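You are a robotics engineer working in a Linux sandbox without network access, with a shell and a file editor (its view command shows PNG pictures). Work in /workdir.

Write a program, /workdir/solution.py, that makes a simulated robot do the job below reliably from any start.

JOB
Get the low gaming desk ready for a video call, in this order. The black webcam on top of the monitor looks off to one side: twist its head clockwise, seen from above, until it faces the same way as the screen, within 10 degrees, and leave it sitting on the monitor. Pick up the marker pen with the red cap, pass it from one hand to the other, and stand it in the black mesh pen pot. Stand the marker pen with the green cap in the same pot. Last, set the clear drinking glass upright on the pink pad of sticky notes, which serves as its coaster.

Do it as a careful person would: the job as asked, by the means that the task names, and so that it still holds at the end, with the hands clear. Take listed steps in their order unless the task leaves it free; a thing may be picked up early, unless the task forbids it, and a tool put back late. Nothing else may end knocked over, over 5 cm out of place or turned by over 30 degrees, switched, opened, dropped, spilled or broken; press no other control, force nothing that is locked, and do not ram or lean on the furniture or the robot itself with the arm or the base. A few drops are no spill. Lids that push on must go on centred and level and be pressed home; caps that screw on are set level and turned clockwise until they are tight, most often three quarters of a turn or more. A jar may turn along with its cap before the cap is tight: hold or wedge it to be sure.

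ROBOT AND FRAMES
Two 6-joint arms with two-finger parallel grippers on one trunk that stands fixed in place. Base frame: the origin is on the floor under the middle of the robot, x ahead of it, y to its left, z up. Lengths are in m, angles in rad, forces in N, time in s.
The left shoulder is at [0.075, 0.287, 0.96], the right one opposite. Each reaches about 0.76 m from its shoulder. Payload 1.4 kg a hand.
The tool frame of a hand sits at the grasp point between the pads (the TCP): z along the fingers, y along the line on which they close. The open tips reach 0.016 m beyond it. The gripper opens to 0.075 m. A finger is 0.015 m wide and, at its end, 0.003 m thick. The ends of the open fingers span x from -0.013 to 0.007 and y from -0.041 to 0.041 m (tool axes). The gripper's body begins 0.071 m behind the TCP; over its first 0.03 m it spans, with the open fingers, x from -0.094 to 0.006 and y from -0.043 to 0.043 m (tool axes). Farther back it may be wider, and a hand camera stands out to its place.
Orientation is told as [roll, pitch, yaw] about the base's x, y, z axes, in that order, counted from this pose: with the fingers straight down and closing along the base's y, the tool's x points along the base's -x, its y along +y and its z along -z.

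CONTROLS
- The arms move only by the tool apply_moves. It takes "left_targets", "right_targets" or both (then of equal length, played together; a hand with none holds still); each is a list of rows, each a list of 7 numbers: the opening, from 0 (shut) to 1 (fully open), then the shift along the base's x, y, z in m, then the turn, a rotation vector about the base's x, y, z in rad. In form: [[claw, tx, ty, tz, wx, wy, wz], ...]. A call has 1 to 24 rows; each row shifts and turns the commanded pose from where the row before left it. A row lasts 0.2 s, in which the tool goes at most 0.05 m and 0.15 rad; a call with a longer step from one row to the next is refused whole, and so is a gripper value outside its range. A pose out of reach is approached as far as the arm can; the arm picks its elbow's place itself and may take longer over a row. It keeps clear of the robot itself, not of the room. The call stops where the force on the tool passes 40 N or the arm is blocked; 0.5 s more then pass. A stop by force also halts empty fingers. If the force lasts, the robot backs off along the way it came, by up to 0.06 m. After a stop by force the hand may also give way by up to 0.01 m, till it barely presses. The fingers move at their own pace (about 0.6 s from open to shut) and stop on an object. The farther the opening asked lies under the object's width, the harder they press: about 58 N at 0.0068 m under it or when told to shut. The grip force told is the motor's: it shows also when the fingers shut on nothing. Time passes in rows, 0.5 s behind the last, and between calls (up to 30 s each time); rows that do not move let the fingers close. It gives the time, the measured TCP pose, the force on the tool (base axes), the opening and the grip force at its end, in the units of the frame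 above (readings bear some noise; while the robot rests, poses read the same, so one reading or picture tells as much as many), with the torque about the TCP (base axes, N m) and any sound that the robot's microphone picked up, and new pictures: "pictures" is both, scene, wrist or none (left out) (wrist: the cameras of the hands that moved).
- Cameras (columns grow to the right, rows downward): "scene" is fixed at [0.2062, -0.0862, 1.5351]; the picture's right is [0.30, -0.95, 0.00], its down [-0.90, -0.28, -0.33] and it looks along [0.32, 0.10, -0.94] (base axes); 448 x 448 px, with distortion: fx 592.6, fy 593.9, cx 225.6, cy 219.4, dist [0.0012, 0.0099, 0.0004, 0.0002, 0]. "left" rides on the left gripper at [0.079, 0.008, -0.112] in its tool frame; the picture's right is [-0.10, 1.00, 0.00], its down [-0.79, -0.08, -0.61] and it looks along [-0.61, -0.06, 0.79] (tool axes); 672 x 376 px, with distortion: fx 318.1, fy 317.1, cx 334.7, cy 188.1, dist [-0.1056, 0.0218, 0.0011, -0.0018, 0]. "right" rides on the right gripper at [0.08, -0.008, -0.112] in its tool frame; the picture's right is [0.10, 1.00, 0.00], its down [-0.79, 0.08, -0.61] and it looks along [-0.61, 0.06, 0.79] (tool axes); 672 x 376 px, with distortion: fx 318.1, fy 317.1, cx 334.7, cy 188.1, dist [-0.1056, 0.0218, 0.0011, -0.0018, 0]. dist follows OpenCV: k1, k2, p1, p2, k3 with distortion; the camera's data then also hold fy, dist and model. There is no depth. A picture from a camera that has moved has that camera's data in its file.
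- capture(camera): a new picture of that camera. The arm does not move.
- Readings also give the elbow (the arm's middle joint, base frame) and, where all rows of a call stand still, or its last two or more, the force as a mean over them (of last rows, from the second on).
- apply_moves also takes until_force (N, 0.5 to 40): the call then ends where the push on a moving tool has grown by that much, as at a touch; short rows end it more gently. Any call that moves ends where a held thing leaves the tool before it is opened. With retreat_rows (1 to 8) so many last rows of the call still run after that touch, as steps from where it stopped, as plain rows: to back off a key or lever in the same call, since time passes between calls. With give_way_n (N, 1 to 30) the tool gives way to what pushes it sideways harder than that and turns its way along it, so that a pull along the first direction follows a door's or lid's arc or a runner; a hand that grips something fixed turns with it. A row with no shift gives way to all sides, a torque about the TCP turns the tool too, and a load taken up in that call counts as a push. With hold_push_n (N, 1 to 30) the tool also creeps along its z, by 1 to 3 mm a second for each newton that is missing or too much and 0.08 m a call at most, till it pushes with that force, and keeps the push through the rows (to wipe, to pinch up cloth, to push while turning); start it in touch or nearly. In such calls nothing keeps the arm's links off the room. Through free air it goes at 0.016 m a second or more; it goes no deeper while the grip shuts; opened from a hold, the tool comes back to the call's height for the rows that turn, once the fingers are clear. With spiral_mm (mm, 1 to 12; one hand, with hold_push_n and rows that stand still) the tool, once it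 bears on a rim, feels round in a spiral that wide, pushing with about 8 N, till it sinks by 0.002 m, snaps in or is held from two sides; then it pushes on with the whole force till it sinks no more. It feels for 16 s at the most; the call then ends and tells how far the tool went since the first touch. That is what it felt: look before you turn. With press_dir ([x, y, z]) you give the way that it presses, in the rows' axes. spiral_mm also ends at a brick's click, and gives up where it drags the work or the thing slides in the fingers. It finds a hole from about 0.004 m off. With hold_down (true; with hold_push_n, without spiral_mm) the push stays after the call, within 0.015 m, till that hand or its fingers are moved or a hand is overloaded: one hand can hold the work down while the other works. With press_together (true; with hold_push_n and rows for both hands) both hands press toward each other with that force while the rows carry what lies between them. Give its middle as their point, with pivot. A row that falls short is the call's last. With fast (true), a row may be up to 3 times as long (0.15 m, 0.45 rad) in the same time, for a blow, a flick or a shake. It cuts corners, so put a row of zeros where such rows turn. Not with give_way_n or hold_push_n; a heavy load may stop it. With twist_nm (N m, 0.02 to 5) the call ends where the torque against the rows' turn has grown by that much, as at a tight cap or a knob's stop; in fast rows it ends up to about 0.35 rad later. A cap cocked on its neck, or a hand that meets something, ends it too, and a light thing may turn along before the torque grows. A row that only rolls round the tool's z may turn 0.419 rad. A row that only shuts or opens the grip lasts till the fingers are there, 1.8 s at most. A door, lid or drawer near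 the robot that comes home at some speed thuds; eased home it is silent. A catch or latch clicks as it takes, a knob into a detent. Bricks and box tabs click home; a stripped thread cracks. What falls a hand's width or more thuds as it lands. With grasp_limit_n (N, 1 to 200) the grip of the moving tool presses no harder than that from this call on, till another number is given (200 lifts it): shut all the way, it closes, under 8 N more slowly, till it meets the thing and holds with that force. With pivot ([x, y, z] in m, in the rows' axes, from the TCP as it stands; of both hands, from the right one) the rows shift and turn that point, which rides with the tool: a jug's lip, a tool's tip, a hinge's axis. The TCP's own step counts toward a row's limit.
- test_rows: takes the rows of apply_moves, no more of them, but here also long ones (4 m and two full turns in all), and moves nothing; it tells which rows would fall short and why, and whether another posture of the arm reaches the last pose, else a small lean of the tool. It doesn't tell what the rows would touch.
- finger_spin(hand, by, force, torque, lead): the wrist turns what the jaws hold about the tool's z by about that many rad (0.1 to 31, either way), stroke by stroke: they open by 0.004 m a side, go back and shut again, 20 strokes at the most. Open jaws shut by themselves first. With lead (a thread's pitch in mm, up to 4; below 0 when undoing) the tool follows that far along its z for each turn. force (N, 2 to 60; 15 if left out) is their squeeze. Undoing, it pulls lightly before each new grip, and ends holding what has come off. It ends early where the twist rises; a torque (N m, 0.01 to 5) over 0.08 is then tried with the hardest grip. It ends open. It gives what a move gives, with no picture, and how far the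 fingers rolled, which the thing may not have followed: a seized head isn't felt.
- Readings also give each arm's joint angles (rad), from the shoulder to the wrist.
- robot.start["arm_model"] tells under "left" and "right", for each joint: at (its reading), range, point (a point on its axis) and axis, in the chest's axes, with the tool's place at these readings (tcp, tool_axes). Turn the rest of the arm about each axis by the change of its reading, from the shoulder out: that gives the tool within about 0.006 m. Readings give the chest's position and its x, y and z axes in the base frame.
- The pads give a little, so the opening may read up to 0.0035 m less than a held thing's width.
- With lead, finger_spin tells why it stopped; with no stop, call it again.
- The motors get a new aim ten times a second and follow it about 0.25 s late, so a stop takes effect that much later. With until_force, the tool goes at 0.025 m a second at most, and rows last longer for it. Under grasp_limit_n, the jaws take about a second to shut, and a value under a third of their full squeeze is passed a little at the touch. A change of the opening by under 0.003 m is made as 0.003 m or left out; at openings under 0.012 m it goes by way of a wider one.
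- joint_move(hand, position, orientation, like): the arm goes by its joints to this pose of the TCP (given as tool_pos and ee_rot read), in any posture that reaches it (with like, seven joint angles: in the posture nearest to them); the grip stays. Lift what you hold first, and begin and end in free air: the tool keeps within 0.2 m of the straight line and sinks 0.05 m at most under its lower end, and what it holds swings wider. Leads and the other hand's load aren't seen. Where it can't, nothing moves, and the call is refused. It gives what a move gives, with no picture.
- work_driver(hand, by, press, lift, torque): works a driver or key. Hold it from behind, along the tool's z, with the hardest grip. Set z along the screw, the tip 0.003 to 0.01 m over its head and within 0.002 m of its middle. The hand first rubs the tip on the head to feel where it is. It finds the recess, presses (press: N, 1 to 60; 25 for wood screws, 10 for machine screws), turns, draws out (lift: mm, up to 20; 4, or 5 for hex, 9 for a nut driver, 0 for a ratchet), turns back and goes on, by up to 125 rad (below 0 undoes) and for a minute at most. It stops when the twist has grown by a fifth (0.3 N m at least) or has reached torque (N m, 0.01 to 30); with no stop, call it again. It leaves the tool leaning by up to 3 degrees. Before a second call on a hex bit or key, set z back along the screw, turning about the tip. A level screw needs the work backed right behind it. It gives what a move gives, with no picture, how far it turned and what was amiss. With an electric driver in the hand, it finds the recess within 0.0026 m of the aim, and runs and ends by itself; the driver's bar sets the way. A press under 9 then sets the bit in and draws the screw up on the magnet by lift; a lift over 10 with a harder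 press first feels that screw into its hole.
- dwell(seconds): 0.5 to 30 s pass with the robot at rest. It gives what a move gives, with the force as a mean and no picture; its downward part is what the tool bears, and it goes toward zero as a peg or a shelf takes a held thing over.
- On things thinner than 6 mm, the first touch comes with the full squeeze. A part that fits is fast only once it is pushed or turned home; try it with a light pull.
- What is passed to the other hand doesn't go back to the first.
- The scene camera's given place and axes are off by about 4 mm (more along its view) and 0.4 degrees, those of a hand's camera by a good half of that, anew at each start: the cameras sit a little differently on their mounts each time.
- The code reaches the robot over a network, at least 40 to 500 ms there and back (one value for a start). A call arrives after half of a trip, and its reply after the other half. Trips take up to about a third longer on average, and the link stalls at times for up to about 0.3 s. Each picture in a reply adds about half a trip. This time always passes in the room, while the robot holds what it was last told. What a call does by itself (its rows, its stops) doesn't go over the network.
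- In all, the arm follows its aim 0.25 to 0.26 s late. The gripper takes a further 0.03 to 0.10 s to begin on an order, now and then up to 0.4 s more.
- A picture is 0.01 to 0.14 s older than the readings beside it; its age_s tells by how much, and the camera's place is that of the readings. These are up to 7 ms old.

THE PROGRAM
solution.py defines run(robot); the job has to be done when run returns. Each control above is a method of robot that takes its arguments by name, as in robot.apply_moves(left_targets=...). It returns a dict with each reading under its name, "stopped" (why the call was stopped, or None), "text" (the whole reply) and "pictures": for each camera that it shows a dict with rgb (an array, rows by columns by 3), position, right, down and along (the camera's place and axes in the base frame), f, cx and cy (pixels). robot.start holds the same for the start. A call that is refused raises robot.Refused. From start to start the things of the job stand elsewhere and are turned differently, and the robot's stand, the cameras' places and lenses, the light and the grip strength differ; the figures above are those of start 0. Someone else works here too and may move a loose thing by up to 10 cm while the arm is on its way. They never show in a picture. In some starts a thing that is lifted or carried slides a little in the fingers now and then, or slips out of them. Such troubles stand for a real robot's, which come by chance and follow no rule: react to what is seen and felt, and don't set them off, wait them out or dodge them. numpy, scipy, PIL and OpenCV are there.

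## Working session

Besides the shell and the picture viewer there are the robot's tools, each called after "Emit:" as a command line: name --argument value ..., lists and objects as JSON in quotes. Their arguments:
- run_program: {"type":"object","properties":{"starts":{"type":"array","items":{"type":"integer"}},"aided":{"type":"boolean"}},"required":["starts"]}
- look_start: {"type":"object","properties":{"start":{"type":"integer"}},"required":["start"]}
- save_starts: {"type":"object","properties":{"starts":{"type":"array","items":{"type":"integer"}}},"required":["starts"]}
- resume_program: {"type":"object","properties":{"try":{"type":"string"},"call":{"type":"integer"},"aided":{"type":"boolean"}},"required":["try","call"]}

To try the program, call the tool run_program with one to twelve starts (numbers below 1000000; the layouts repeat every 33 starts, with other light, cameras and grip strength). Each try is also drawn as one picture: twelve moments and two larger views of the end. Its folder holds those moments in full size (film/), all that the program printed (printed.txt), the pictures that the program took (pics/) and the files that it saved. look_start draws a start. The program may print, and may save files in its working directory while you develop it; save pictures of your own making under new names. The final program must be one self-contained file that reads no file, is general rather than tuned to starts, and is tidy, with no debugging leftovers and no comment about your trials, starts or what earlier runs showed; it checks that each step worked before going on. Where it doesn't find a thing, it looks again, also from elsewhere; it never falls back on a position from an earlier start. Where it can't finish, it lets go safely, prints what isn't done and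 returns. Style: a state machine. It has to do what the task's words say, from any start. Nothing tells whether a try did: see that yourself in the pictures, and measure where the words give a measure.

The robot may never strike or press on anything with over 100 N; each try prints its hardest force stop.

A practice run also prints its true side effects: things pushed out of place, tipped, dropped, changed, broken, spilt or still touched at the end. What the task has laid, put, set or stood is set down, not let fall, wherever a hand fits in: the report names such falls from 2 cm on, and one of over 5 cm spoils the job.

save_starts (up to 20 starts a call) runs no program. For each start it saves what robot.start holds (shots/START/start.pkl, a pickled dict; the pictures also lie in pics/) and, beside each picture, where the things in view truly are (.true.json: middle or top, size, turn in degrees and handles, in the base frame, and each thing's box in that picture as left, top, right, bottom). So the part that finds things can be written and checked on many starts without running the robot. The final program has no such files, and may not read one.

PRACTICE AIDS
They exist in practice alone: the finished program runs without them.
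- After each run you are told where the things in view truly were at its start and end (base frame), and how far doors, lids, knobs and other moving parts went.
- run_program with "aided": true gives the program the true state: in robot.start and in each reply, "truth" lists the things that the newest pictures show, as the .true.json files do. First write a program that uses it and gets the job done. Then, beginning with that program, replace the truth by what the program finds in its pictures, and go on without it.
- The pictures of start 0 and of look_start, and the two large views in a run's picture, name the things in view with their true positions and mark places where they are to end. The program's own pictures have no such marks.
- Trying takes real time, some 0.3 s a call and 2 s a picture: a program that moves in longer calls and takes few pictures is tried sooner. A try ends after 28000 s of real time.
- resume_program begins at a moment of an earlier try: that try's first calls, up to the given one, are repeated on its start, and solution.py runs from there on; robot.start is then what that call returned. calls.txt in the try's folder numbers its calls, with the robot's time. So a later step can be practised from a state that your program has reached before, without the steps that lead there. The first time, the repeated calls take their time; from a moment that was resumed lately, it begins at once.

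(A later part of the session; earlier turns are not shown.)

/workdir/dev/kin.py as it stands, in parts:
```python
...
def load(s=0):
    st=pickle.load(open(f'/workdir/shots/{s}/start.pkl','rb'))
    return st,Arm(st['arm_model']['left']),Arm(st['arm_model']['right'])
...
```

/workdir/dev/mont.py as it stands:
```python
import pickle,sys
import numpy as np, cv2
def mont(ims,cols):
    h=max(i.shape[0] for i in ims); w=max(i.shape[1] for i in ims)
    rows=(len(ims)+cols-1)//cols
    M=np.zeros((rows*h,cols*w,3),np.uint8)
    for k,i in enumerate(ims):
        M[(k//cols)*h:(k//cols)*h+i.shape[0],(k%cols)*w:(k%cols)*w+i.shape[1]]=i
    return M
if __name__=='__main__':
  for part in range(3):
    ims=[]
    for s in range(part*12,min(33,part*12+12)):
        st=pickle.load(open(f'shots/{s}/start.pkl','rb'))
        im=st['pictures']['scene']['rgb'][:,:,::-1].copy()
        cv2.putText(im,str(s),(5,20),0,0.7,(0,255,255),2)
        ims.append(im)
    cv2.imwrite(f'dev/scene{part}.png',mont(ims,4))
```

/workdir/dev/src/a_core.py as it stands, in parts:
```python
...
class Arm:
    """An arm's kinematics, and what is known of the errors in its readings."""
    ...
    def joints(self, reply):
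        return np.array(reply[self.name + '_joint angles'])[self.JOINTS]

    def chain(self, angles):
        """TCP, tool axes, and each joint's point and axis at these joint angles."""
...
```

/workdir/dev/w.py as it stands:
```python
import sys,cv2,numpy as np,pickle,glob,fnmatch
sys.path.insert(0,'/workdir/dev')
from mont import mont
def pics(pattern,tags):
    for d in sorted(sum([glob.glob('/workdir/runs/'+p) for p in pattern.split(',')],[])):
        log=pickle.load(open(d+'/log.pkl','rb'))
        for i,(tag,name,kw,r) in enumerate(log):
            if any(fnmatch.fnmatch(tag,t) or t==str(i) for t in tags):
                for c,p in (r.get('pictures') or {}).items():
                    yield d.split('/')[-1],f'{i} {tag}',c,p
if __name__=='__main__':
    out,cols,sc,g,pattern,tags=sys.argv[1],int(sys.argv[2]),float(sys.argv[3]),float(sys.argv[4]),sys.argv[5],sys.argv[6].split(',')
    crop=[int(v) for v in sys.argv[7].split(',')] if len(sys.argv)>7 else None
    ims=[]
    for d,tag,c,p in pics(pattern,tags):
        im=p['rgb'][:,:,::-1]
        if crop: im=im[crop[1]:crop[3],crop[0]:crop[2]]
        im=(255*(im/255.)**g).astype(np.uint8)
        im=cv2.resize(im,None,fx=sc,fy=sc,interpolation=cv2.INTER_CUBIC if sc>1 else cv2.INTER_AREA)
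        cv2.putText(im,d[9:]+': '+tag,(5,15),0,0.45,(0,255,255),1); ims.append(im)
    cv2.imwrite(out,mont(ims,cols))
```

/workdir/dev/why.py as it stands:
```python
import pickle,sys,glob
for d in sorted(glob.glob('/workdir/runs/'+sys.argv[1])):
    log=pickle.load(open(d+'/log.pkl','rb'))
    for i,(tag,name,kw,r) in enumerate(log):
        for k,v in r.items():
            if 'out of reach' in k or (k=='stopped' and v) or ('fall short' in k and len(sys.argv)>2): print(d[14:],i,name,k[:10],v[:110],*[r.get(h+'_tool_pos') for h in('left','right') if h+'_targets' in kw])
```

Emit:
run_program --starts '[3,0,1,4,5,6,8,9,11,12]' --aided true

```text
start 3: the program ran to its end; ended at 441 s after 274 calls; force stops 0; side effects: none; picture: runs/017_start3/film.png
truly, at the start (base frame, m): webcam head middle [0.563, 0.046, 0.739], turned to 40.0 degrees (shut -60.0, open 60.0); marker pen middle [0.343, 0.04, 0.409], turned -90.0 degrees; pen pot middle [0.355, -0.088, 0.357], turned 0.0 degrees; marker pen middle [0.367, 0.04, 0.409], turned -90.0 degrees; tumbler middle [0.355, 0.04, 0.354], turned -90.0 degrees; sticky notes middle [0.349, -0.187, 0.313], turned 102.0 degrees; webcam middle [0.569, 0.046, 0.695], turned -90.0 degrees
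truly, at the end (base frame, m): webcam head middle [0.563, 0.045, 0.739], turned to -0.9 degrees (shut -60.0, open 60.0); marker pen middle [0.348, -0.093, 0.374], turned 173.0 degrees; pen pot middle [0.355, -0.088, 0.357], turned 1.0 degrees; marker pen middle [0.346, -0.075, 0.376], turned 174.0 degrees; tumbler middle [0.347, -0.186, 0.364], turned -129.0 degrees; sticky notes middle [0.349, -0.187, 0.313], turned 102.0 degrees; headset middle [0.407, 0.253, 0.37], turned -90.0 degrees; webcam middle [0.569, 0.045, 0.695], turned -91.0 degrees; lamp cord middle [0.329, 0.414, 0.359]; headset volume wheel middle [0.354, 0.174, 0.336], turned to 120.0 degrees (shut 0.0, open 240.0); forward mouse button middle [0.441, -0.262, 0.33], slid to -0.0 (shut 0.0, open 0.001); menu mouse button middle [0.458, -0.313, 0.334], slid to -0.0 (shut 0.0, open 0.001); scroll wheel middle [0.464, -0.297, 0.334], turned to -0.0 degrees (shut 0.0, open 360.0); main mouse button middle [0.464, -0.281, 0.334], slid to -0.0 (shut 0.0, open 0.001); mouse middle [0.429, -0.292, 0.329], turned -99.0 degrees; keypad enter key middle [0.436, -0.219, 0.333], slid to -0.0 (shut 0.0, open 0.004)
truly, parts that move: webcam head turns from -60 (shut) to 60 (open) degrees: 40 at the start, -0.9 to 40 on the way, -0.9 at the end; monitor screen turns from -4 (shut) to 15 (open) degrees: -0 at the start, -0.2 to -0 on the way, -0.2 at the end; keypad zero key slides from 0 (shut) to 4 (open) mm: -0 at the start, -0 to -0 on the way, -0 at the end; forward arrow key slides from 0 (shut) to 4 (open) mm: -0 at the start, -0 to -0 on the way, -0 at the end; decimal key slides from 0 (shut) to 4 (open) mm: -0 at the start, -0 to -0 on the way, -0 at the end; down arrow key slides from 0 (shut) to 4 (open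) mm: -0 at the start, -0 to -0 on the way, -0 at the end; back arrow key slides from 0 (shut) to 4 (open) mm: -0 at the start, -0 to -0 on the way, -0 at the end; keypad one key slides from 0 (shut) to 4 (open) mm: -0 at the start, -0 to -0 on the way, -0 at the end
set_glass: the right hand was stopped (stopped in row 8 (right hand): the held thing left the tool; the commanded pose is now the measured one)
The job is done.

start 0: the program ran to its end; ended at 407 s after 243 calls; force stops 0; side effects: none; picture: runs/017_start0/film.png
truly, at the start (base frame, m): webcam head middle [0.563, 0.046, 0.739], turned to 40.0 degrees (shut -60.0, open 60.0); marker pen middle [0.343, 0.04, 0.409], turned -90.0 degrees; pen pot middle [0.348, -0.088, 0.357], turned -175.0 degrees; marker pen middle [0.367, 0.04, 0.409], turned -90.0 degrees; tumbler middle [0.355, 0.04, 0.354], turned -90.0 degrees; sticky notes middle [0.349, -0.195, 0.313], turned 93.0 degrees; webcam middle [0.569, 0.046, 0.695], turned -90.0 degrees
truly, at the end (base frame, m): webcam head middle [0.562, 0.042, 0.739], turned to -0.0 degrees (shut -60.0, open 60.0); marker pen middle [0.333, -0.091, 0.377], turned 167.0 degrees; pen pot middle [0.348, -0.088, 0.357], turned -175.0 degrees; marker pen middle [0.341, -0.072, 0.377], turned 166.0 degrees; tumbler middle [0.351, -0.194, 0.364], turned -89.0 degrees; sticky notes middle [0.349, -0.195, 0.313], turned 93.0 degrees; lamp plug middle [0.259, 0.49, 0.5], turned -6.0 degrees; decimal key middle [0.427, -0.201, 0.332], slid to -0.0 (shut 0.0, open 0.004); keypad enter key middle [0.436, -0.219, 0.333], slid to -0.0 (shut 0.0, open 0.004); keypad zero key middle [0.427, -0.182, 0.332], slid to -0.0 (shut 0.0, open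 0.004); forward mouse button middle [0.441, -0.262, 0.33], slid to -0.0 (shut 0.0, open 0.001); mouse middle [0.429, -0.292, 0.329], turned -99.0 degrees; keypad three key middle [0.446, -0.201, 0.333], slid to -0.0 (shut 0.0, open 0.004); forward arrow key middle [0.428, -0.159, 0.332], slid to -0.0 (shut 0.0, open 0.004); keypad two key middle [0.446, -0.182, 0.333], slid to -0.0 (shut 0.0, open 0.004); main mouse button middle [0.464, -0.281, 0.334], slid to -0.0 (shut 0.0, open 0.001)
truly, parts that move: webcam head turns from -60 (shut) to 60 (open) degrees: 40 at the start, -0 to 40 on the way, -0 at the end; monitor screen turns from -4 (shut) to 15 (open) degrees: -0 at the start, -0.2 to -0 on the way, -0.2 at the end; forward arrow key slides from 0 (shut) to 4 (open) mm: -0 at the start, -0 to -0 on the way, -0 at the end; keypad zero key slides from 0 (shut) to 4 (open) mm: -0 at the start, -0 to -0 on the way, -0 at the end; down arrow key slides from 0 (shut) to 4 (open) mm: -0 at the start, -0 to -0 on the way, -0 at the end; decimal key slides from 0 (shut) to 4 (open) mm: -0 at the start, -0 to -0 on the way, -0 at the end; back arrow key slides from 0 (shut) to 4 (open) mm: -0 at the start, -0 to -0 on the way, -0 at the end; keypad one key slides from 0 (shut) to 4 (open) mm: -0 at the start, -0 to -0 on the way, -0 at the end
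The job is done.

start 1: the program ran to its end; ended at 420 s after 237 calls; force stops 0; side effects: none; picture: runs/017_start1/film.png
truly, at the start (base frame, m): webcam head middle [0.513, 0.046, 0.739], turned to 40.0 degrees (shut -60.0, open 60.0); marker pen middle [0.293, 0.04, 0.409], turned -90.0 degrees; pen pot middle [0.288, -0.085, 0.357], turned -94.0 degrees; marker pen middle [0.317, 0.04, 0.409], turned -90.0 degrees; tumbler middle [0.305, 0.04, 0.354], turned -90.0 degrees; sticky notes middle [0.305, -0.195, 0.313], turned -90.0 degrees; webcam middle [0.519, 0.046, 0.695], turned -90.0 degrees
truly, at the end (base frame, m): webcam head middle [0.512, 0.042, 0.739], turned to 0.2 degrees (shut -60.0, open 60.0); marker pen middle [0.274, -0.085, 0.377], turned 156.0 degrees; pen pot middle [0.288, -0.085, 0.357], turned -94.0 degrees; marker pen middle [0.283, -0.066, 0.378], turned 161.0 degrees; tumbler middle [0.305, -0.192, 0.364], turned -103.0 degrees; sticky notes middle [0.305, -0.195, 0.313], turned -90.0 degrees; decimal key middle [0.377, -0.201, 0.332], slid to -0.0 (shut 0.0, open 0.004); keypad enter key middle [0.386, -0.219, 0.333], slid to -0.0 (shut 0.0, open 0.004); keypad zero key middle [0.377, -0.182, 0.332], slid to -0.0 (shut 0.0, open 0.004); forward mouse button middle [0.391, -0.262, 0.33], slid to -0.0 (shut 0.0, open 0.001); keypad three key middle [0.396, -0.201, 0.333], slid to -0.0 (shut 0.0, open 0.004); mouse middle [0.379, -0.292, 0.329], turned -99.0 degrees; lamp plug middle [0.209, 0.49, 0.5], turned -6.0 degrees; forward arrow key middle [0.378, -0.159, 0.332], slid to -0.0 (shut 0.0, open 0.004); keypad two key middle [0.396, -0.182, 0.333], slid to -0.0 (shut 0.0, open 0.004); main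 mouse button middle [0.414, -0.281, 0.334], slid to -0.0 (shut 0.0, open 0.001)
truly, parts that move: webcam head turns from -60 (shut) to 60 (open) degrees: 40 at the start, 0.2 to 40 on the way, 0.2 at the end; monitor screen turns from -4 (shut) to 15 (open) degrees: -0 at the start, -0.2 to -0 on the way, -0.2 at the end; forward arrow key slides from 0 (shut) to 4 (open) mm: -0 at the start, -0 to -0 on the way, -0 at the end; keypad zero key slides from 0 (shut) to 4 (open) mm: -0 at the start, -0 to -0 on the way, -0 at the end; down arrow key slides from 0 (shut) to 4 (open) mm: -0 at the start, -0 to -0 on the way, -0 at the end; keypad one key slides from 0 (shut) to 4 (open) mm: -0 at the start, -0 to -0 on the way, -0 at the end; keypad two key slides from 0 (shut) to 4 (open) mm: -0 at the start, -0 to -0 on the way, -0 at the end; up arrow key slides from 0 (shut) to 4 (open) mm: -0 at the start, -0 to -0 on the way, -0 at the end
The job is done.

start 4: the program ran to its end; ended at 215 s after 133 calls; force stops 0; side effects: none; picture: runs/017_start4/film.png
truly, at the start (base frame, m): webcam head middle [0.513, -0.004, 0.739], turned to 40.0 degrees (shut -60.0, open 60.0); marker pen middle [0.293, -0.01, 0.409], turned -90.0 degrees; pen pot middle [0.295, -0.14, 0.357], turned -88.0 degrees; marker pen middle [0.317, -0.01, 0.409], turned -90.0 degrees; tumbler middle [0.305, -0.01, 0.354], turned -90.0 degrees; sticky notes middle [0.305, -0.245, 0.313], turned -90.0 degrees; webcam middle [0.519, -0.004, 0.695], turned -90.0 degrees; monitor screen middle [0.511, -0.061, 0.524], turned to -0.0 degrees (shut -4.0, open 15.0)
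truly, at the end (base frame, m): webcam head middle [0.513, -0.004, 0.739], turned to 40.0 degrees (shut -60.0, open 60.0); marker pen middle [0.282, -0.138, 0.377], turned 169.0 degrees; pen pot middle [0.295, -0.14, 0.357], turned -88.0 degrees; marker pen middle [0.317, -0.01, 0.409], turned -90.0 degrees; tumbler middle [0.305, -0.01, 0.354], turned -90.0 degrees; sticky notes middle [0.305, -0.245, 0.313], turned -90.0 degrees; second control key middle [0.379, -0.144, 0.332], slid to -0.0 (shut 0.0, open 0.004); function key middle [0.38, -0.118, 0.332], slid to -0.0 (shut 0.0, open 0.004); back arrow key middle [0.379, -0.171, 0.332], slid to -0.0 (shut 0.0, open 0.004); second alt key middle [0.38, -0.095, 0.332], slid to -0.0 (shut 0.0, open 0.004); down arrow key middle [0.378, -0.19, 0.332], slid to -0.0 (shut 0.0, open 0.004); second shift key middle [0.398, -0.151, 0.333], slid to -0.0 (shut 0.0, open 0.004); slash key middle [0.398, -0.116, 0.333], slid to -0.0 (shut 0.0, open 0.004); forward arrow key middle [0.378, -0.209, 0.332], slid to -0.0 (shut 0.0, open 0.004); full stop key middle [0.399, -0.097, 0.333], slid to -0.0 (shut 0.0, open 0.004); up arrow key middle [0.397, -0.19, 0.333], slid to -0.0 (shut 0.0, open 0.004)
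truly, parts that move: webcam head turns from -60 (shut) to 60 (open) degrees: 40 at the start, 40 to 40 on the way, 40 at the end; monitor screen turns from -4 (shut) to 15 (open) degrees: -0 at the start, -0 to -0 on the way, -0 at the end; back arrow key slides from 0 (shut) to 4 (open) mm: -0 at the start, -0 to -0 on the way, -0 at the end; down arrow key slides from 0 (shut) to 4 (open) mm: -0 at the start, -0 to -0 on the way, -0 at the end; second control key slides from 0 (shut) to 4 (open) mm: -0 at the start, -0 to -0 on the way, -0 at the end; up arrow key slides from 0 (shut) to 4 (open) mm: -0 at the start, -0 to -0 on the way, -0 at the end; second shift key slides from 0 (shut) to 4 (open) mm: -0 at the start, -0 to -0 on the way, -0 at the end; forward arrow key slides from 0 (shut) to 4 (open) mm: -0 at the start, -0 to -0 on the way, -0 at the end
stand_pen: the right hand was stopped (right hand out of reach, approached as far as the arm can)
recover: the right hand was stopped (right hand out of reach, approached as far as the arm can)
recover: the right hand was stopped (right hand out of reach, approached as far as the arm can)
recover: the right hand was stopped (right hand out of reach, approached as far as the arm can)
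recover: the right hand was stopped (right hand out of reach, approached as far as the arm can)
recover: the right hand was stopped (right hand out of reach, approached as far as the arm can)
recover: the right hand was stopped (right hand out of reach, approached as far as the arm can)
Not done: pass the red pen over and stand it in the pot; stand the green pen in the pot; set the glass on the pad; take the hands clear
give_up: the right hand was stopped (right hand out of reach, approached as far as the arm can)

start 5: the program ran to its end; ended at 410 s after 242 calls; force stops 0; side effects: none; picture: runs/017_start5/film.png
truly, at the start (base frame, m): webcam head middle [0.563, 0.096, 0.739], turned to 40.0 degrees (shut -60.0, open 60.0); marker pen middle [0.343, 0.09, 0.409], turned -90.0 degrees; pen pot middle [0.341, -0.035, 0.357], turned 95.0 degrees; marker pen middle [0.367, 0.09, 0.409], turned -90.0 degrees; tumbler middle [0.355, 0.09, 0.354], turned -90.0 degrees; sticky notes middle [0.355, -0.145, 0.313], turned -90.0 degrees; webcam middle [0.569, 0.096, 0.695], turned -90.0 degrees; extension lead plug middle [0.309, 0.536, 0.76], turned -6.0 degrees
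truly, at the end (base frame, m): webcam head middle [0.563, 0.095, 0.739], turned to -0.3 degrees (shut -60.0, open 60.0); marker pen middle [0.327, -0.031, 0.377], turned 142.0 degrees; pen pot middle [0.341, -0.035, 0.357], turned 95.0 degrees; marker pen middle [0.341, -0.014, 0.379], turned 153.0 degrees; tumbler middle [0.356, -0.146, 0.364], turned -114.0 degrees; sticky notes middle [0.355, -0.145, 0.313], turned -90.0 degrees; webcam middle [0.569, 0.095, 0.695], turned -91.0 degrees; headset middle [0.407, 0.303, 0.37], turned -90.0 degrees; headset volume wheel middle [0.354, 0.224, 0.336], turned to 120.0 degrees (shut 0.0, open 240.0); monitor screen middle [0.561, 0.039, 0.524], turned to -0.2 degrees (shut -4.0, open 15.0); menu mouse button middle [0.458, -0.263, 0.334], slid to -0.0 (shut 0.0, open 0.001); scroll wheel middle [0.464, -0.247, 0.334], turned to -0.0 degrees (shut 0.0, open 360.0); control key middle [0.434, 0.191, 0.332], slid to -0.0 (shut 0.0, open 0.004); mouse middle [0.429, -0.242, 0.329], turned -99.0 degrees; main mouse button middle [0.464, -0.231, 0.334], slid to -0.0 (shut 0.0, open 0.001); shift key middle [0.452, 0.182, 0.333], slid to -0.0 (shut 0.0, open 0.004)
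truly, parts that move: webcam head turns from -60 (shut) to 60 (open) degrees: 40 at the start, -0.3 to 40 on the way, -0.3 at the end; monitor screen turns from -4 (shut) to 15 (open) degrees: -0 at the start, -0.2 to -0 on the way, -0.2 at the end; decimal key slides from 0 (shut) to 4 (open) mm: -0 at the start, -0 to -0 on the way, -0 at the end; keypad enter key slides from 0 (shut) to 4 (open) mm: -0 at the start, -0 to -0 on the way, -0 at the end; keypad zero key slides from 0 (shut) to 4 (open) mm: -0 at the start, -0 to -0 on the way, -0 at the end; keypad three key slides from 0 (shut) to 4 (open) mm: -0 at the start, -0 to -0 on the way, -0 at the end; forward arrow key slides from 0 (shut) to 4 (open) mm: -0 at the start, -0 to -0 on the way, -0 at the end; keypad two key slides from 0 (shut) to 4 (open) mm: -0 at the start, -0 to -0 on the way, -0 at the end
The job is done.

start 6: the program ran to its end; ended at 554 s after 382 calls; force stops 0; side effects: none; picture: runs/017_start6/film.png
truly, at the start (base frame, m): webcam head middle [0.613, 0.096, 0.739], turned to 40.0 degrees (shut -60.0, open 60.0); marker pen middle [0.393, 0.09, 0.409], turned -90.0 degrees; pen pot middle [0.388, -0.033, 0.357], turned 3.0 degrees; marker pen middle [0.417, 0.09, 0.409], turned -90.0 degrees; tumbler middle [0.405, 0.09, 0.354], turned -90.0 degrees; sticky notes middle [0.405, -0.145, 0.313], turned -90.0 degrees; extension lead plug middle [0.359, 0.536, 0.76], turned -6.0 degrees; webcam middle [0.619, 0.096, 0.695], turned -90.0 degrees
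truly, at the end (base frame, m): webcam head middle [0.612, 0.095, 0.739], turned to -1.3 degrees (shut -60.0, open 60.0); marker pen middle [0.371, -0.034, 0.378], turned 176.0 degrees; pen pot middle [0.388, -0.033, 0.357], turned 3.0 degrees; marker pen middle [0.379, -0.018, 0.377], turned 171.0 degrees; tumbler middle [0.408, -0.145, 0.364], turned -111.0 degrees; sticky notes middle [0.406, -0.145, 0.313], turned -90.0 degrees; lamp plug middle [0.309, 0.54, 0.5], turned -6.0 degrees; headset middle [0.457, 0.303, 0.37], turned -90.0 degrees; webcam middle [0.619, 0.095, 0.695], turned -90.0 degrees; headset volume wheel middle [0.404, 0.224, 0.336], turned to 120.0 degrees (shut 0.0, open 240.0); lamp cord middle [0.379, 0.465, 0.359]; menu mouse button middle [0.508, -0.263, 0.334], slid to -0.0 (shut 0.0, open 0.001); mouse middle [0.479, -0.242, 0.329], turned -99.0 degrees; scroll wheel middle [0.514, -0.247, 0.334], turned to 0.0 degrees (shut 0.0, open 360.0); main mouse button middle [0.514, -0.231, 0.334], slid to -0.0 (shut 0.0, open 0.001); control key middle [0.484, 0.191, 0.332], slid to -0.0 (shut 0.0, open 0.004)
truly, parts that move: webcam head turns from -60 (shut) to 60 (open) degrees: 40 at the start, -1.3 to 40 on the way, -1.3 at the end; monitor screen turns from -4 (shut) to 15 (open) degrees: -0 at the start, -0.2 to -0 on the way, -0.2 at the end; decimal key slides from 0 (shut) to 4 (open) mm: -0 at the start, -0 to -0 on the way, -0 at the end; keypad enter key slides from 0 (shut) to 4 (open) mm: -0 at the start, -0 to -0 on the way, -0 at the end; keypad zero key slides from 0 (shut) to 4 (open) mm: -0 at the start, -0 to -0 on the way, -0 at the end; forward arrow key slides from 0 (shut) to 4 (open) mm: -0 at the start, -0 to -0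 on the way, -0 at the end; keypad three key slides from 0 (shut) to 4 (open) mm: -0 at the start, -0 to -0 on the way, -0 at the end; keypad two key slides from 0 (shut) to 4 (open) mm: -0 at the start, -0 to -0 on the way, -0 at the end
The job is done.

start 8: the program ran to its end; ended at 418 s after 217 calls; force stops 0; side effects: none; picture: runs/017_start8/film.png
truly, at the start (base frame, m): webcam head middle [0.513, -0.004, 0.739], turned to 40.0 degrees (shut -60.0, open 60.0); marker pen middle [0.293, -0.01, 0.409], turned -90.0 degrees; pen pot middle [0.302, -0.15, 0.357], turned -90.0 degrees; marker pen middle [0.317, -0.01, 0.409], turned -90.0 degrees; tumbler middle [0.305, -0.01, 0.354], turned -90.0 degrees; sticky notes middle [0.305, -0.245, 0.313], turned -90.0 degrees; webcam middle [0.519, -0.004, 0.695], turned -90.0 degrees
truly, at the end (base frame, m): webcam head middle [0.513, -0.004, 0.739], turned to 40.0 degrees (shut -60.0, open 60.0); marker pen middle [0.289, -0.15, 0.377], turned 166.0 degrees; pen pot middle [0.302, -0.15, 0.357], turned -90.0 degrees; marker pen middle [0.296, -0.131, 0.378], turned 165.0 degrees; tumbler middle [0.305, -0.246, 0.364], turned -87.0 degrees; sticky notes middle [0.305, -0.245, 0.313], turned -90.0 degrees; lamp plug middle [0.209, 0.44, 0.5], turned -6.0 degrees; decimal key middle [0.377, -0.25, 0.332], slid to -0.0 (shut 0.0, open 0.004); keypad enter key middle [0.386, -0.269, 0.333], slid to -0.0 (shut 0.0, open 0.004); keypad zero key middle [0.378, -0.232, 0.332], slid to -0.0 (shut 0.0, open 0.004); forward mouse button middle [0.391, -0.312, 0.33], slid to -0.0 (shut 0.0, open 0.001); mouse middle [0.379, -0.342, 0.329], turned -99.0 degrees; keypad three key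 middle [0.396, -0.251, 0.333], slid to -0.0 (shut 0.0, open 0.004); forward arrow key middle [0.378, -0.209, 0.332], slid to -0.0 (shut 0.0, open 0.004); keypad two key middle [0.396, -0.232, 0.333], slid to -0.0 (shut 0.0, open 0.004); main mouse button middle [0.414, -0.331, 0.334], slid to -0.0 (shut 0.0, open 0.001)
truly, parts that move: webcam head turns from -60 (shut) to 60 (open) degrees: 40 at the start, 40 to 40 on the way, 40 at the end; monitor screen turns from -4 (shut) to 15 (open) degrees: -0 at the start, -0 to -0 on the way, -0 at the end; back arrow key slides from 0 (shut) to 4 (open) mm: -0 at the start, -0 to -0 on the way, -0 at the end; down arrow key slides from 0 (shut) to 4 (open) mm: -0 at the start, -0 to -0 on the way, -0 at the end; second control key slides from 0 (shut) to 4 (open) mm: -0 at the start, -0 to -0 on the way, -0 at the end; second shift key slides from 0 (shut) to 4 (open) mm: -0 at the start, -0 to -0 on the way, -0 at the end; up arrow key slides from 0 (shut) to 4 (open) mm: -0 at the start, -0 to -0 on the way, -0 at the end; forward arrow key slides from 0 (shut) to 4 (open) mm: -0 at the start, -0 to -0 on the way, -0 at the end
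The job is done.

start 9: the program ran to its end; ended at 562 s after 376 calls; force stops 0; side effects: none; picture: runs/017_start9/film.png
truly, at the start (base frame, m): webcam head middle [0.513, 0.096, 0.739], turned to 40.0 degrees (shut -60.0, open 60.0); marker pen middle [0.293, 0.09, 0.409], turned -90.0 degrees; pen pot middle [0.302, -0.05, 0.357], turned -90.0 degrees; marker pen middle [0.317, 0.09, 0.409], turned -90.0 degrees; tumbler middle [0.305, 0.09, 0.354], turned -90.0 degrees; sticky notes middle [0.305, -0.145, 0.313], turned -90.0 degrees; webcam middle [0.519, 0.096, 0.695], turned -90.0 degrees
truly, at the end (base frame, m): webcam head middle [0.512, 0.093, 0.739], turned to 0.4 degrees (shut -60.0, open 60.0); marker pen middle [0.296, -0.054, 0.374], turned 167.0 degrees; pen pot middle [0.302, -0.05, 0.357], turned -90.0 degrees; marker pen middle [0.296, -0.034, 0.378], turned 164.0 degrees; tumbler middle [0.309, -0.144, 0.364], turned -141.0 degrees; sticky notes middle [0.305, -0.145, 0.313], turned -90.0 degrees; webcam middle [0.519, 0.093, 0.695], turned -92.0 degrees; headset middle [0.357, 0.303, 0.37], turned -90.0 degrees; monitor screen middle [0.511, 0.039, 0.524], turned to -0.2 degrees (shut -4.0, open 15.0); menu mouse button middle [0.408, -0.263, 0.334], slid to -0.0 (shut 0.0, open 0.001); scroll wheel middle [0.414, -0.247, 0.334], turned to -0.0 degrees (shut 0.0, open 360.0); main mouse button middle [0.414, -0.231, 0.334], slid to -0.0 (shut 0.0, open 0.001); headset volume wheel middle [0.304, 0.224, 0.336], turned to 120.0 degrees (shut 0.0, open 240.0); mouse middle [0.379, -0.242, 0.329], turned -99.0 degrees; forward mouse button middle [0.391, -0.212, 0.33], slid to -0.0 (shut 0.0, open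 0.001); control key middle [0.384, 0.191, 0.332], slid to -0.0 (shut 0.0, open 0.004)
truly, parts that move: webcam head turns from -60 (shut) to 60 (open) degrees: 40 at the start, 0.4 to 40 on the way, 0.4 at the end; monitor screen turns from -4 (shut) to 15 (open) degrees: -0 at the start, -0.2 to -0 on the way, -0.2 at the end; keypad enter key slides from 0 (shut) to 4 (open) mm: -0 at the start, -0 to -0 on the way, -0 at the end; decimal key slides from 0 (shut) to 4 (open) mm: -0 at the start, -0 to -0 on the way, -0 at the end; keypad three key slides from 0 (shut) to 4 (open) mm: -0 at the start, -0 to -0 on the way, -0 at the end; keypad zero key slides from 0 (shut) to 4 (open) mm: -0 at the start, -0 to -0 on the way, -0 at the end; keypad two key slides from 0 (shut) to 4 (open) mm: -0 at the start, -0 to -0 on the way, -0 at the end; keypad six key slides from 0 (shut) to 4 (open) mm: -0 at the start, -0 to -0 on the way, -0 at the end
The job is done.

start 11: the program ran to its end; ended at 519 s after 277 calls; force stops 0; side effects: none; picture: runs/017_start11/film.png
truly, at the start (base frame, m): webcam head middle [0.563, 0.046, 0.739], turned to 40.0 degrees (shut -60.0, open 60.0); marker pen middle [0.343, 0.04, 0.409], turned -90.0 degrees; pen pot middle [0.352, -0.1, 0.357], turned -90.0 degrees; marker pen middle [0.367, 0.04, 0.409], turned -90.0 degrees; tumbler middle [0.355, 0.04, 0.354], turned -90.0 degrees; sticky notes middle [0.355, -0.195, 0.313], turned -90.0 degrees; webcam middle [0.569, 0.046, 0.695], turned -90.0 degrees
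truly, at the end (base frame, m): webcam head middle [0.562, 0.042, 0.739], turned to 0.1 degrees (shut -60.0, open 60.0); marker pen middle [0.344, -0.092, 0.374], turned -163.0 degrees; pen pot middle [0.352, -0.1, 0.357], turned -90.0 degrees; marker pen middle [0.347, -0.116, 0.377], turned -176.0 degrees; tumbler middle [0.357, -0.197, 0.364], turned -56.0 degrees; sticky notes middle [0.355, -0.195, 0.313], turned -90.0 degrees; lamp plug middle [0.259, 0.49, 0.5], turned -6.0 degrees; decimal key middle [0.427, -0.2, 0.332], slid to -0.0 (shut 0.0, open 0.004); keypad enter key middle [0.436, -0.219, 0.333], slid to -0.0 (shut 0.0, open 0.004); keypad zero key middle [0.428, -0.182, 0.332], slid to -0.0 (shut 0.0, open 0.004); forward mouse button middle [0.441, -0.262, 0.33], slid to -0.0 (shut 0.0, open 0.001); mouse middle [0.429, -0.292, 0.329], turned -99.0 degrees; keypad three key middle [0.446, -0.201, 0.333], slid to -0.0 (shut 0.0, open 0.004); forward arrow key middle [0.428, -0.159, 0.332], slid to -0.0 (shut 0.0, open 0.004); keypad two key middle [0.446, -0.182, 0.333], slid to -0.0 (shut 0.0, open 0.004); main mouse button middle [0.464, -0.281, 0.334], slid to -0.0 (shut 0.0, open 0.001)
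truly, parts that move: webcam head turns from -60 (shut) to 60 (open) degrees: 40 at the start, 0.1 to 40 on the way, 0.1 at the end; monitor screen turns from -4 (shut) to 15 (open) degrees: -0 at the start, -0.2 to -0 on the way, -0.2 at the end; keypad zero key slides from 0 (shut) to 4 (open) mm: -0 at the start, -0 to -0 on the way, -0 at the end; forward arrow key slides from 0 (shut) to 4 (open) mm: -0 at the start, -0 to -0 on the way, -0 at the end; decimal key slides from 0 (shut) to 4 (open) mm: -0 at the start, -0 to -0 on the way, -0 at the end; down arrow key slides from 0 (shut) to 4 (open) mm: -0 at the start, -0 to -0 on the way, -0 at the end; keypad two key slides from 0 (shut) to 4 (open) mm: -0 at the start, -0 to -0 on the way, -0 at the end; keypad one key slides from 0 (shut) to 4 (open) mm: -0 at the start, -0 to -0 on the way, -0 at the end
set_glass: the right hand was stopped (stopped in row 5 (right hand): the held thing left the tool; the commanded pose is now the measured one)
The job is done.

start 12: the program ran to its end; ended at 413 s after 241 calls; force stops 0; side effects: none; picture: runs/017_start12/film.png
truly, at the start (base frame, m): webcam head middle [0.513, 0.046, 0.739], turned to 40.0 degrees (shut -60.0, open 60.0); marker pen middle [0.293, 0.04, 0.409], turned -90.0 degrees; pen pot middle [0.302, -0.1, 0.357], turned -90.0 degrees; marker pen middle [0.317, 0.04, 0.409], turned -90.0 degrees; tumbler middle [0.305, 0.04, 0.354], turned -90.0 degrees; sticky notes middle [0.305, -0.195, 0.313], turned -90.0 degrees; webcam middle [0.519, 0.046, 0.695], turned -90.0 degrees; monitor screen middle [0.511, -0.011, 0.524], turned to -0.0 degrees (shut -4.0, open 15.0)
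truly, at the end (base frame, m): webcam head middle [0.512, 0.042, 0.739], turned to 0.8 degrees (shut -60.0, open 60.0); marker pen middle [0.286, -0.103, 0.378], turned 163.0 degrees; pen pot middle [0.302, -0.1, 0.357], turned -90.0 degrees; marker pen middle [0.295, -0.086, 0.378], turned 160.0 degrees; tumbler middle [0.305, -0.192, 0.364], turned -100.0 degrees; sticky notes middle [0.305, -0.195, 0.313], turned -90.0 degrees; webcam middle [0.519, 0.042, 0.695], turned -92.0 degrees; lamp plug middle [0.209, 0.49, 0.5], turned -6.0 degrees; headset middle [0.357, 0.253, 0.37], turned -90.0 degrees; menu mouse button middle [0.408, -0.313, 0.334], slid to -0.0 (shut 0.0, open 0.001); scroll wheel middle [0.414, -0.297, 0.334], turned to -0.0 degrees (shut 0.0, open 360.0); main mouse button middle [0.414, -0.281, 0.334], slid to -0.0 (shut 0.0, open 0.001); mouse middle [0.379, -0.292, 0.329], turned -99.0 degrees; keypad enter key middle [0.386, -0.219, 0.333], slid to -0.0 (shut 0.0, open 0.004); lamp cord middle [0.279, 0.414, 0.359]; decimal key middle [0.377, -0.201, 0.332], slid to -0.0 (shut 0.0, open 0.004)
truly, parts that move: webcam head turns from -60 (shut) to 60 (open) degrees: 40 at the start, 0.8 to 40 on the way, 0.8 at the end; monitor screen turns from -4 (shut) to 15 (open) degrees: -0 at the start, -0.2 to -0 on the way, -0.2 at the end; forward arrow key slides from 0 (shut) to 4 (open) mm: -0 at the start, -0 to -0 on the way, -0 at the end; keypad zero key slides from 0 (shut) to 4 (open) mm: -0 at the start, -0 to -0 on the way, -0 at the end; down arrow key slides from 0 (shut) to 4 (open) mm: -0 at the start, -0 to -0 on the way, -0 at the end; keypad one key slides from 0 (shut) to 4 (open) mm: -0 at the start, -0 to -0 on the way, -0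 at the end; keypad two key slides from 0 (shut) to 4 (open) mm: -0 at the start, -0 to -0 on the way, -0 at the end; decimal key slides from 0 (shut) to 4 (open) mm: -0 at the start, -0 to -0 on the way, -0 at the end
The job is done.
```

```bash
cd /workdir/dev; for s in 4 8; do head -7 ../runs/017_start$s/notes.txt | cut -c1-200; done; python3 why.py '017_start4' | head -4; grep -A8 stand_pen ../runs/017_start4/notes.txt | head -12 | cut -c1-180;  grep -h '^head \[' ../runs/017*/notes.txt | cut -c1-100; for s in 3 11; do grep -B2 -A8 TROUBLE ../runs/017_start$s/notes.txt | grep -v '^==\|^trouble l' | sed 's/pen\[[^]]*\] y[-0-9]* t[0-9]* //; s/sti\[[^]]*\] y[-0-9]* t0//' | cut -c1-170; done; python3 w.py a.png 2 0.9 0.7 '017_start4,017_start8' '36,37,38,39'
```

```text
== survey call 1
survey [490.7 -33.7 543.5] [ 290.3 -250.8  324. ] 0.84 [ 283.3 -144.8  406.5] 0.62 [297.2 -18.5 400.5] [286.8 -16.3 409.7] [310.9 -16.4 408.6]
== find_webcam call 36
head [509.2 151.5 690.9] 4.0 0.31 [0.27, 0.36]
head [512.8 157.2 684.8] 0.4 0.36 [0.33, 0.39, 0.37]
head l [413.4  96.7 880.5] w 75.0 g 0.0 web[513,-4,739] now 40.0 web[519,-4,695] y-90 t3
== find_pen call 43
== survey call 1
survey [486.1 -43.1 535.2] [ 293.8 -241.3  322.4] 0.9 [ 290.8 -146.8  407.8] 0.62 [292.5  -5.5 401.8] [282.5  -7.  410.6] [306.7  -6.2 409.7]
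== find_webcam call 36
head [500.9 175.  690.1] -2.1 0.36 [0.35, 0.38]
head l [408.7  30.7 850.9] w 74.5 g 0.0 web[513,-4,739] now 40.0 web[519,-4,695] y-90 t3
== find_pen call 41
seek pen [282.9  -6.3 411.9] [  0.6 -57.3  -0.6] 0.84
017_start4 95 apply_moves right hand row 10 (row 10: the arm would meet the robot's body; short by 0.003 m and 0.0 rad) [0.2511, -0.131, 0.5166]
017_start4 100 apply_moves right hand row 1 (row 1: the arm would meet the robot's body; short by 0.011 m and 0.0 rad) [0.251, -0.131, 0.5166]
017_start4 105 apply_moves right hand row 1 (row 1: the arm would meet the robot's body; short by 0.011 m and 0.0 rad) [0.251, -0.1309, 0.5167]
017_start4 110 apply_moves right hand row 1 (row 1: the arm would meet the robot's body; short by 0.012 m and 0.0 rad) [0.2511, -0.1308, 0.5168]
== stand_pen call 79
way [-15.  17.  12.  -3.] room [53.6, 16.9, 16.2, 16.8, 11.4, 9.6]
hold [  10.7    0.    45.4 -164.9] -> [  10.2   -0.5   48.2 -166.4] [0.69, 0.79]
pot [ 283.  -145.3  406.5] 0.67
way [-15.  17.  12.  -6.] room [53.6, 16.4, 15.1, 15.7, 10.8, 8.6]
in r [ 259.7 -145.1  428.3] w 19.3 g 26.7 miss [-0.6  0.6  0.4  0.   0.2  0.1] mar[289,-140,382] y169 t72 mar[317,-10,409] y-90 t0
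TROUBLE the right hand was stopped (right hand out of reach, approached as far as the arm can)
trouble l [286.8  66.8 622.9] w 75.0 g 0.0 mar[282,-138,377] y169 t66 mar[317,-10,409] y-90 t0
trouble r [ 249.7 -143.1  515.6] w 28.3 g 0.1 mar[282,-138,377] y169 t66 mar[317,-10,409] y-90 t0
head [554.9  48.2 740.1] 38.0 0.7 [0.65, 0.74]
head [555.5  48.2 740.6] 39.5 0.52 [0.58, 0.76, -0.04, 0.78]
head [556.1  44.8 739.5] -2.4 0.78 [0.8, 0.75]
head [524.4  49.6 737.9] 37.6 0.67 [0.56, 0.77]
head [525.2  50.2 738.2] 39.5 0.62 [0.54, 0.76, 0.51, 0.69]
head [523.2  46.9 739.1] -2.7 0.72 [0.64, 0.8]
head [560.1  37.1 735.6] 37.6 0.72 [0.69, 0.76]
head [561.6  37.9 735.6] 39.7 0.65 [0.56, 0.76, 0.54, 0.73]
head [559.1  34.7 737. ] -3.7 0.7 [0.65, 0.75]
head [512.8  54.9 734.4] 38.8 0.64 [0.52, 0.77]
head [511.9  54.9 735.8] 40.2 0.48 [0.45, 0.75, 0.04, 0.67]
head [512.6  51.7 734.2] -2.0 0.68 [0.59, 0.77]
head [554.6  47.8 736.8] 38.4 0.67 [0.64, 0.7]
head [555.5  47.7 736.9] 38.7 0.52 [0.63, 0.7, 0.55, 0.2]
head [556.3  46.5 736. ] -3.0 0.68 [0.64, 0.73]
head [509.2 151.5 690.9] 4.0 0.31 [0.27, 0.36]
head [512.8 157.2 684.8] 0.4 0.36 [0.33, 0.39, 0.37]
head [557.3 106.1 736.3] 38.3 0.65 [0.73, 0.57]
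head [559.  106.8 736.2] 38.2 0.5 [0.73, 0.57, 0.36, 0.35]
head [557.8 106.4 737.3] -2.2 0.71 [0.8, 0.62]
head [601.8  88.2 737.9] 38.4 0.61 [0.71, 0.51]
head [605.1  87.7 735.8] 38.9 0.46 [0.69, 0.5, 0.44, 0.22]
head [602.6  87.1 737.7] -1.9 0.7 [0.77, 0.62]
head [500.9 175.  690.1] -2.1 0.36 [0.35, 0.38]
head [509.2  94.6 738.8] 38.3 0.7 [0.66, 0.73]
head [510.9  94.6 737.7] 38.1 0.52 [0.6, 0.72, 0.43, 0.32]
head [509.6  91.8 738. ] -2.0 0.77 [0.8, 0.75]
gup r [337.2   3.  411.9] w 5.3 g 31.7 miss [ 0.1  1.6  0.9 -0.1  0.2 -0.1] tum[352,37,373] y-87 t0 
TROUBLE the right hand was stopped (stopped in row 8 (right hand): the held thing left the tool; the commanded pose is now the measured one)
trouble r [347.5  17.6 492.5] w 0.0 g 22.9 mar[348,-94,374] y174 t68 mar[346,-75,377] y175 t64
seek glass [346.2  -8.8 399.8] [] 0.59
seek pad [ 336.8 -185.2  317.8] [12.9] 0.91
gfound r [ 284.  -236.3  585.4] w 75.0 g 0.1 tum[359,-10,354] y-82 t0 
gup r [336.8  -5.9 412.4] w 5.1 g 30.6 miss [-0.1  1.3 -0.6 -0.3  0.2 -0. ] tum[350,36,373] y-88 t0 
TROUBLE the right hand was stopped (stopped in row 5 (right hand): the held thing left the tool; the commanded pose is now the measured one)
trouble r [347.6   6.8 457.8] w 0.0 g 21.7 mar[344,-92,374] y-163 t60 mar[347,-116,377] y-176 t65
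seek glass [338.5   0.  398.8] [] 0.63
seek pad [ 337.8 -201.5  316.8] [-1.3] 0.91
gfound r [ 287.8 -253.6  585. ] w 75.0 g 0.1 tum[350,5,354] y-86 t0 
```

View /workdir/dev/a.png

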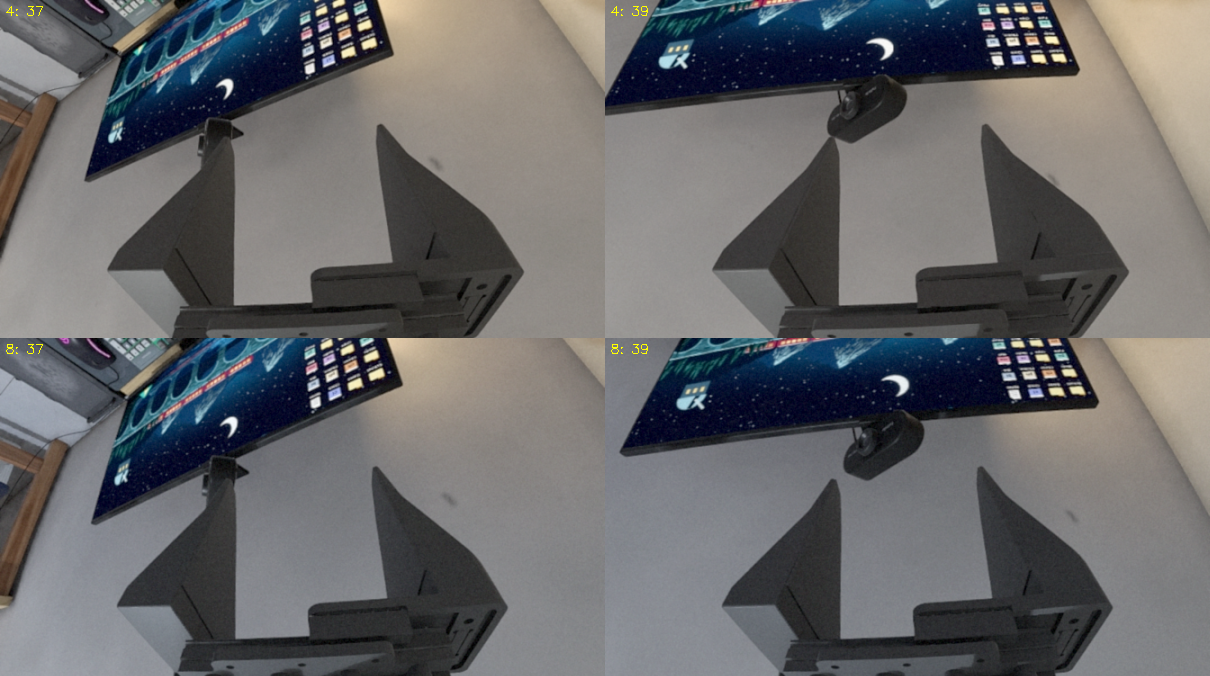

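```bash
cd /workdir/dev; python3 - <<'E'
exec(open('lib.py').read())
def dist(a,q):
    x,_,z=(np.linspace(*a.chain(q)[2][2:4],20)-a.chest).T
    return np.hypot(np.maximum(x-0.158,0),np.maximum(np.abs(z+0.118)-0.022,0)).min()
import collections
ok=[]
for d in sorted(glob.glob('/workdir/runs/01[57]*')):
    log=pickle.load(open(d+'/log.pkl','rb')); arms={h:Arm(h,log[0][3]) for h in('left','right')}; m=(1,)
    for i,(tag,name,kw,r) in enumerate(log):
        if name=='apply_moves':
            h=[k for k in kw if 'targets' in k][0][:-8]; v=dist(arms[h],arms[h].joints(r))
            if any('out of reach' in k for k in r): print('stop',d[14:],i,round(v*1e3,1),[round(x,3) for x in arms[h].joints(r).tolist()])
            else: m=min(m,(v,i,h))
    print(d[14:],round(m[0]*1e3,1),m[1:],collections.Counter(l[1] for l in log).most_common(3))
E
grep -h '^plan' ../runs/017*/notes.txt
```

```text
015_start10 62.3 (219, 'right') [('apply_moves', 147), ('capture', 80), ('test_rows', 26)]
015_start2 72.8 (322, 'right') [('apply_moves', 167), ('test_rows', 100), ('capture', 94)]
015_start3 78.5 (205, 'right') [('apply_moves', 209), ('capture', 145), ('test_rows', 74)]
015_start7 52.1 (272, 'left') [('apply_moves', 166), ('capture', 94), ('test_rows', 72)]
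017_start0 71.8 (213, 'right') [('apply_moves', 139), ('capture', 80), ('test_rows', 24)]
017_start1 61.3 (113, 'right') [('apply_moves', 133), ('capture', 80), ('test_rows', 24)]
017_start11 60.8 (241, 'right') [('apply_moves', 155), ('capture', 92), ('test_rows', 30)]
017_start12 61.1 (207, 'right') [('apply_moves', 136), ('capture', 80), ('test_rows', 25)]
017_start3 73.2 (208, 'right') [('apply_moves', 152), ('capture', 92), ('test_rows', 30)]
stop 017_start4 95 47.7 [0.873, 1.44, 2.243, -0.827, 2.014, 1.005]
stop 017_start4 100 47.5 [0.874, 1.44, 2.243, -0.826, 2.014, 1.004]
stop 017_start4 105 47.6 [0.874, 1.438, 2.243, -0.826, 2.014, 1.004]
stop 017_start4 110 47.6 [0.874, 1.438, 2.243, -0.826, 2.014, 1.004]
stop 017_start4 115 47.6 [0.874, 1.438, 2.243, -0.826, 2.014, 1.004]
stop 017_start4 120 47.6 [0.874, 1.438, 2.243, -0.826, 2.014, 1.004]
stop 017_start4 125 47.6 [0.874, 1.438, 2.243, -0.826, 2.016, 1.004]
stop 017_start4 130 47.6 [0.874, 1.438, 2.243, -0.826, 2.016, 1.004]
017_start4 47.5 (99, 'right') [('apply_moves', 69), ('capture', 59), ('test_rows', 5)]
017_start5 68.9 (208, 'right') [('apply_moves', 136), ('capture', 81), ('test_rows', 25)]
017_start6 79.8 (346, 'right') [('apply_moves', 158), ('test_rows', 130), ('capture', 94)]
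017_start8 58.4 (45, 'left') [('apply_moves', 119), ('capture', 74), ('test_rows', 24)]
017_start9 48.1 (119, 'right') [('apply_moves', 160), ('test_rows', 122), ('capture', 94)]
plan right [ 0. 30.  0.] [ 339.5 -190.8  413.6] [ 0. 30.  0.]
plan right [15. 30.  0.] [ 317.6 -193.3  407.8] [ 0. 30.  0.]
plan right [ 0. 30.  0.] [ 338.  -201.9  408.8] [ 0. 30.  0.]
plan right [-30.  30.   0.] [ 337.8 -201.5  408.8] [ 0. 30.  0.]
plan right [15. 30.  0.] [ 300.1 -187.5  410. ] [ 0. 30.  0.]
plan right [ 0. 30.  0.] [ 336.4 -185.5  409.8] [ 0. 30.  0.]
plan right [45. 15.  0.] [ 336.8 -185.2  409.8] [ 0. 15.  0.]
plan right [30. 30.  0.] [ 348.3 -139.1  411.9] [ 0. 30.  0.]
plan left [ 0. 30.  0.] [388.6  53.  400.1] [ 0. 30.  0.]
plan right [15. 30.  0.] [ 383.  -152.1  410.1] [ 0. 30.  0.]
plan right [ 0. 30.  0.] [ 293.8 -241.1  411.8] [ 0. 30.  0.]
plan left [ 0. 30.  0.] [296.6  42.6 402. ] [ 0. 30.  0.]
plan right [45. 20.  0.] [ 295.1 -146.   412. ] [ 0. 20.  0.]
```

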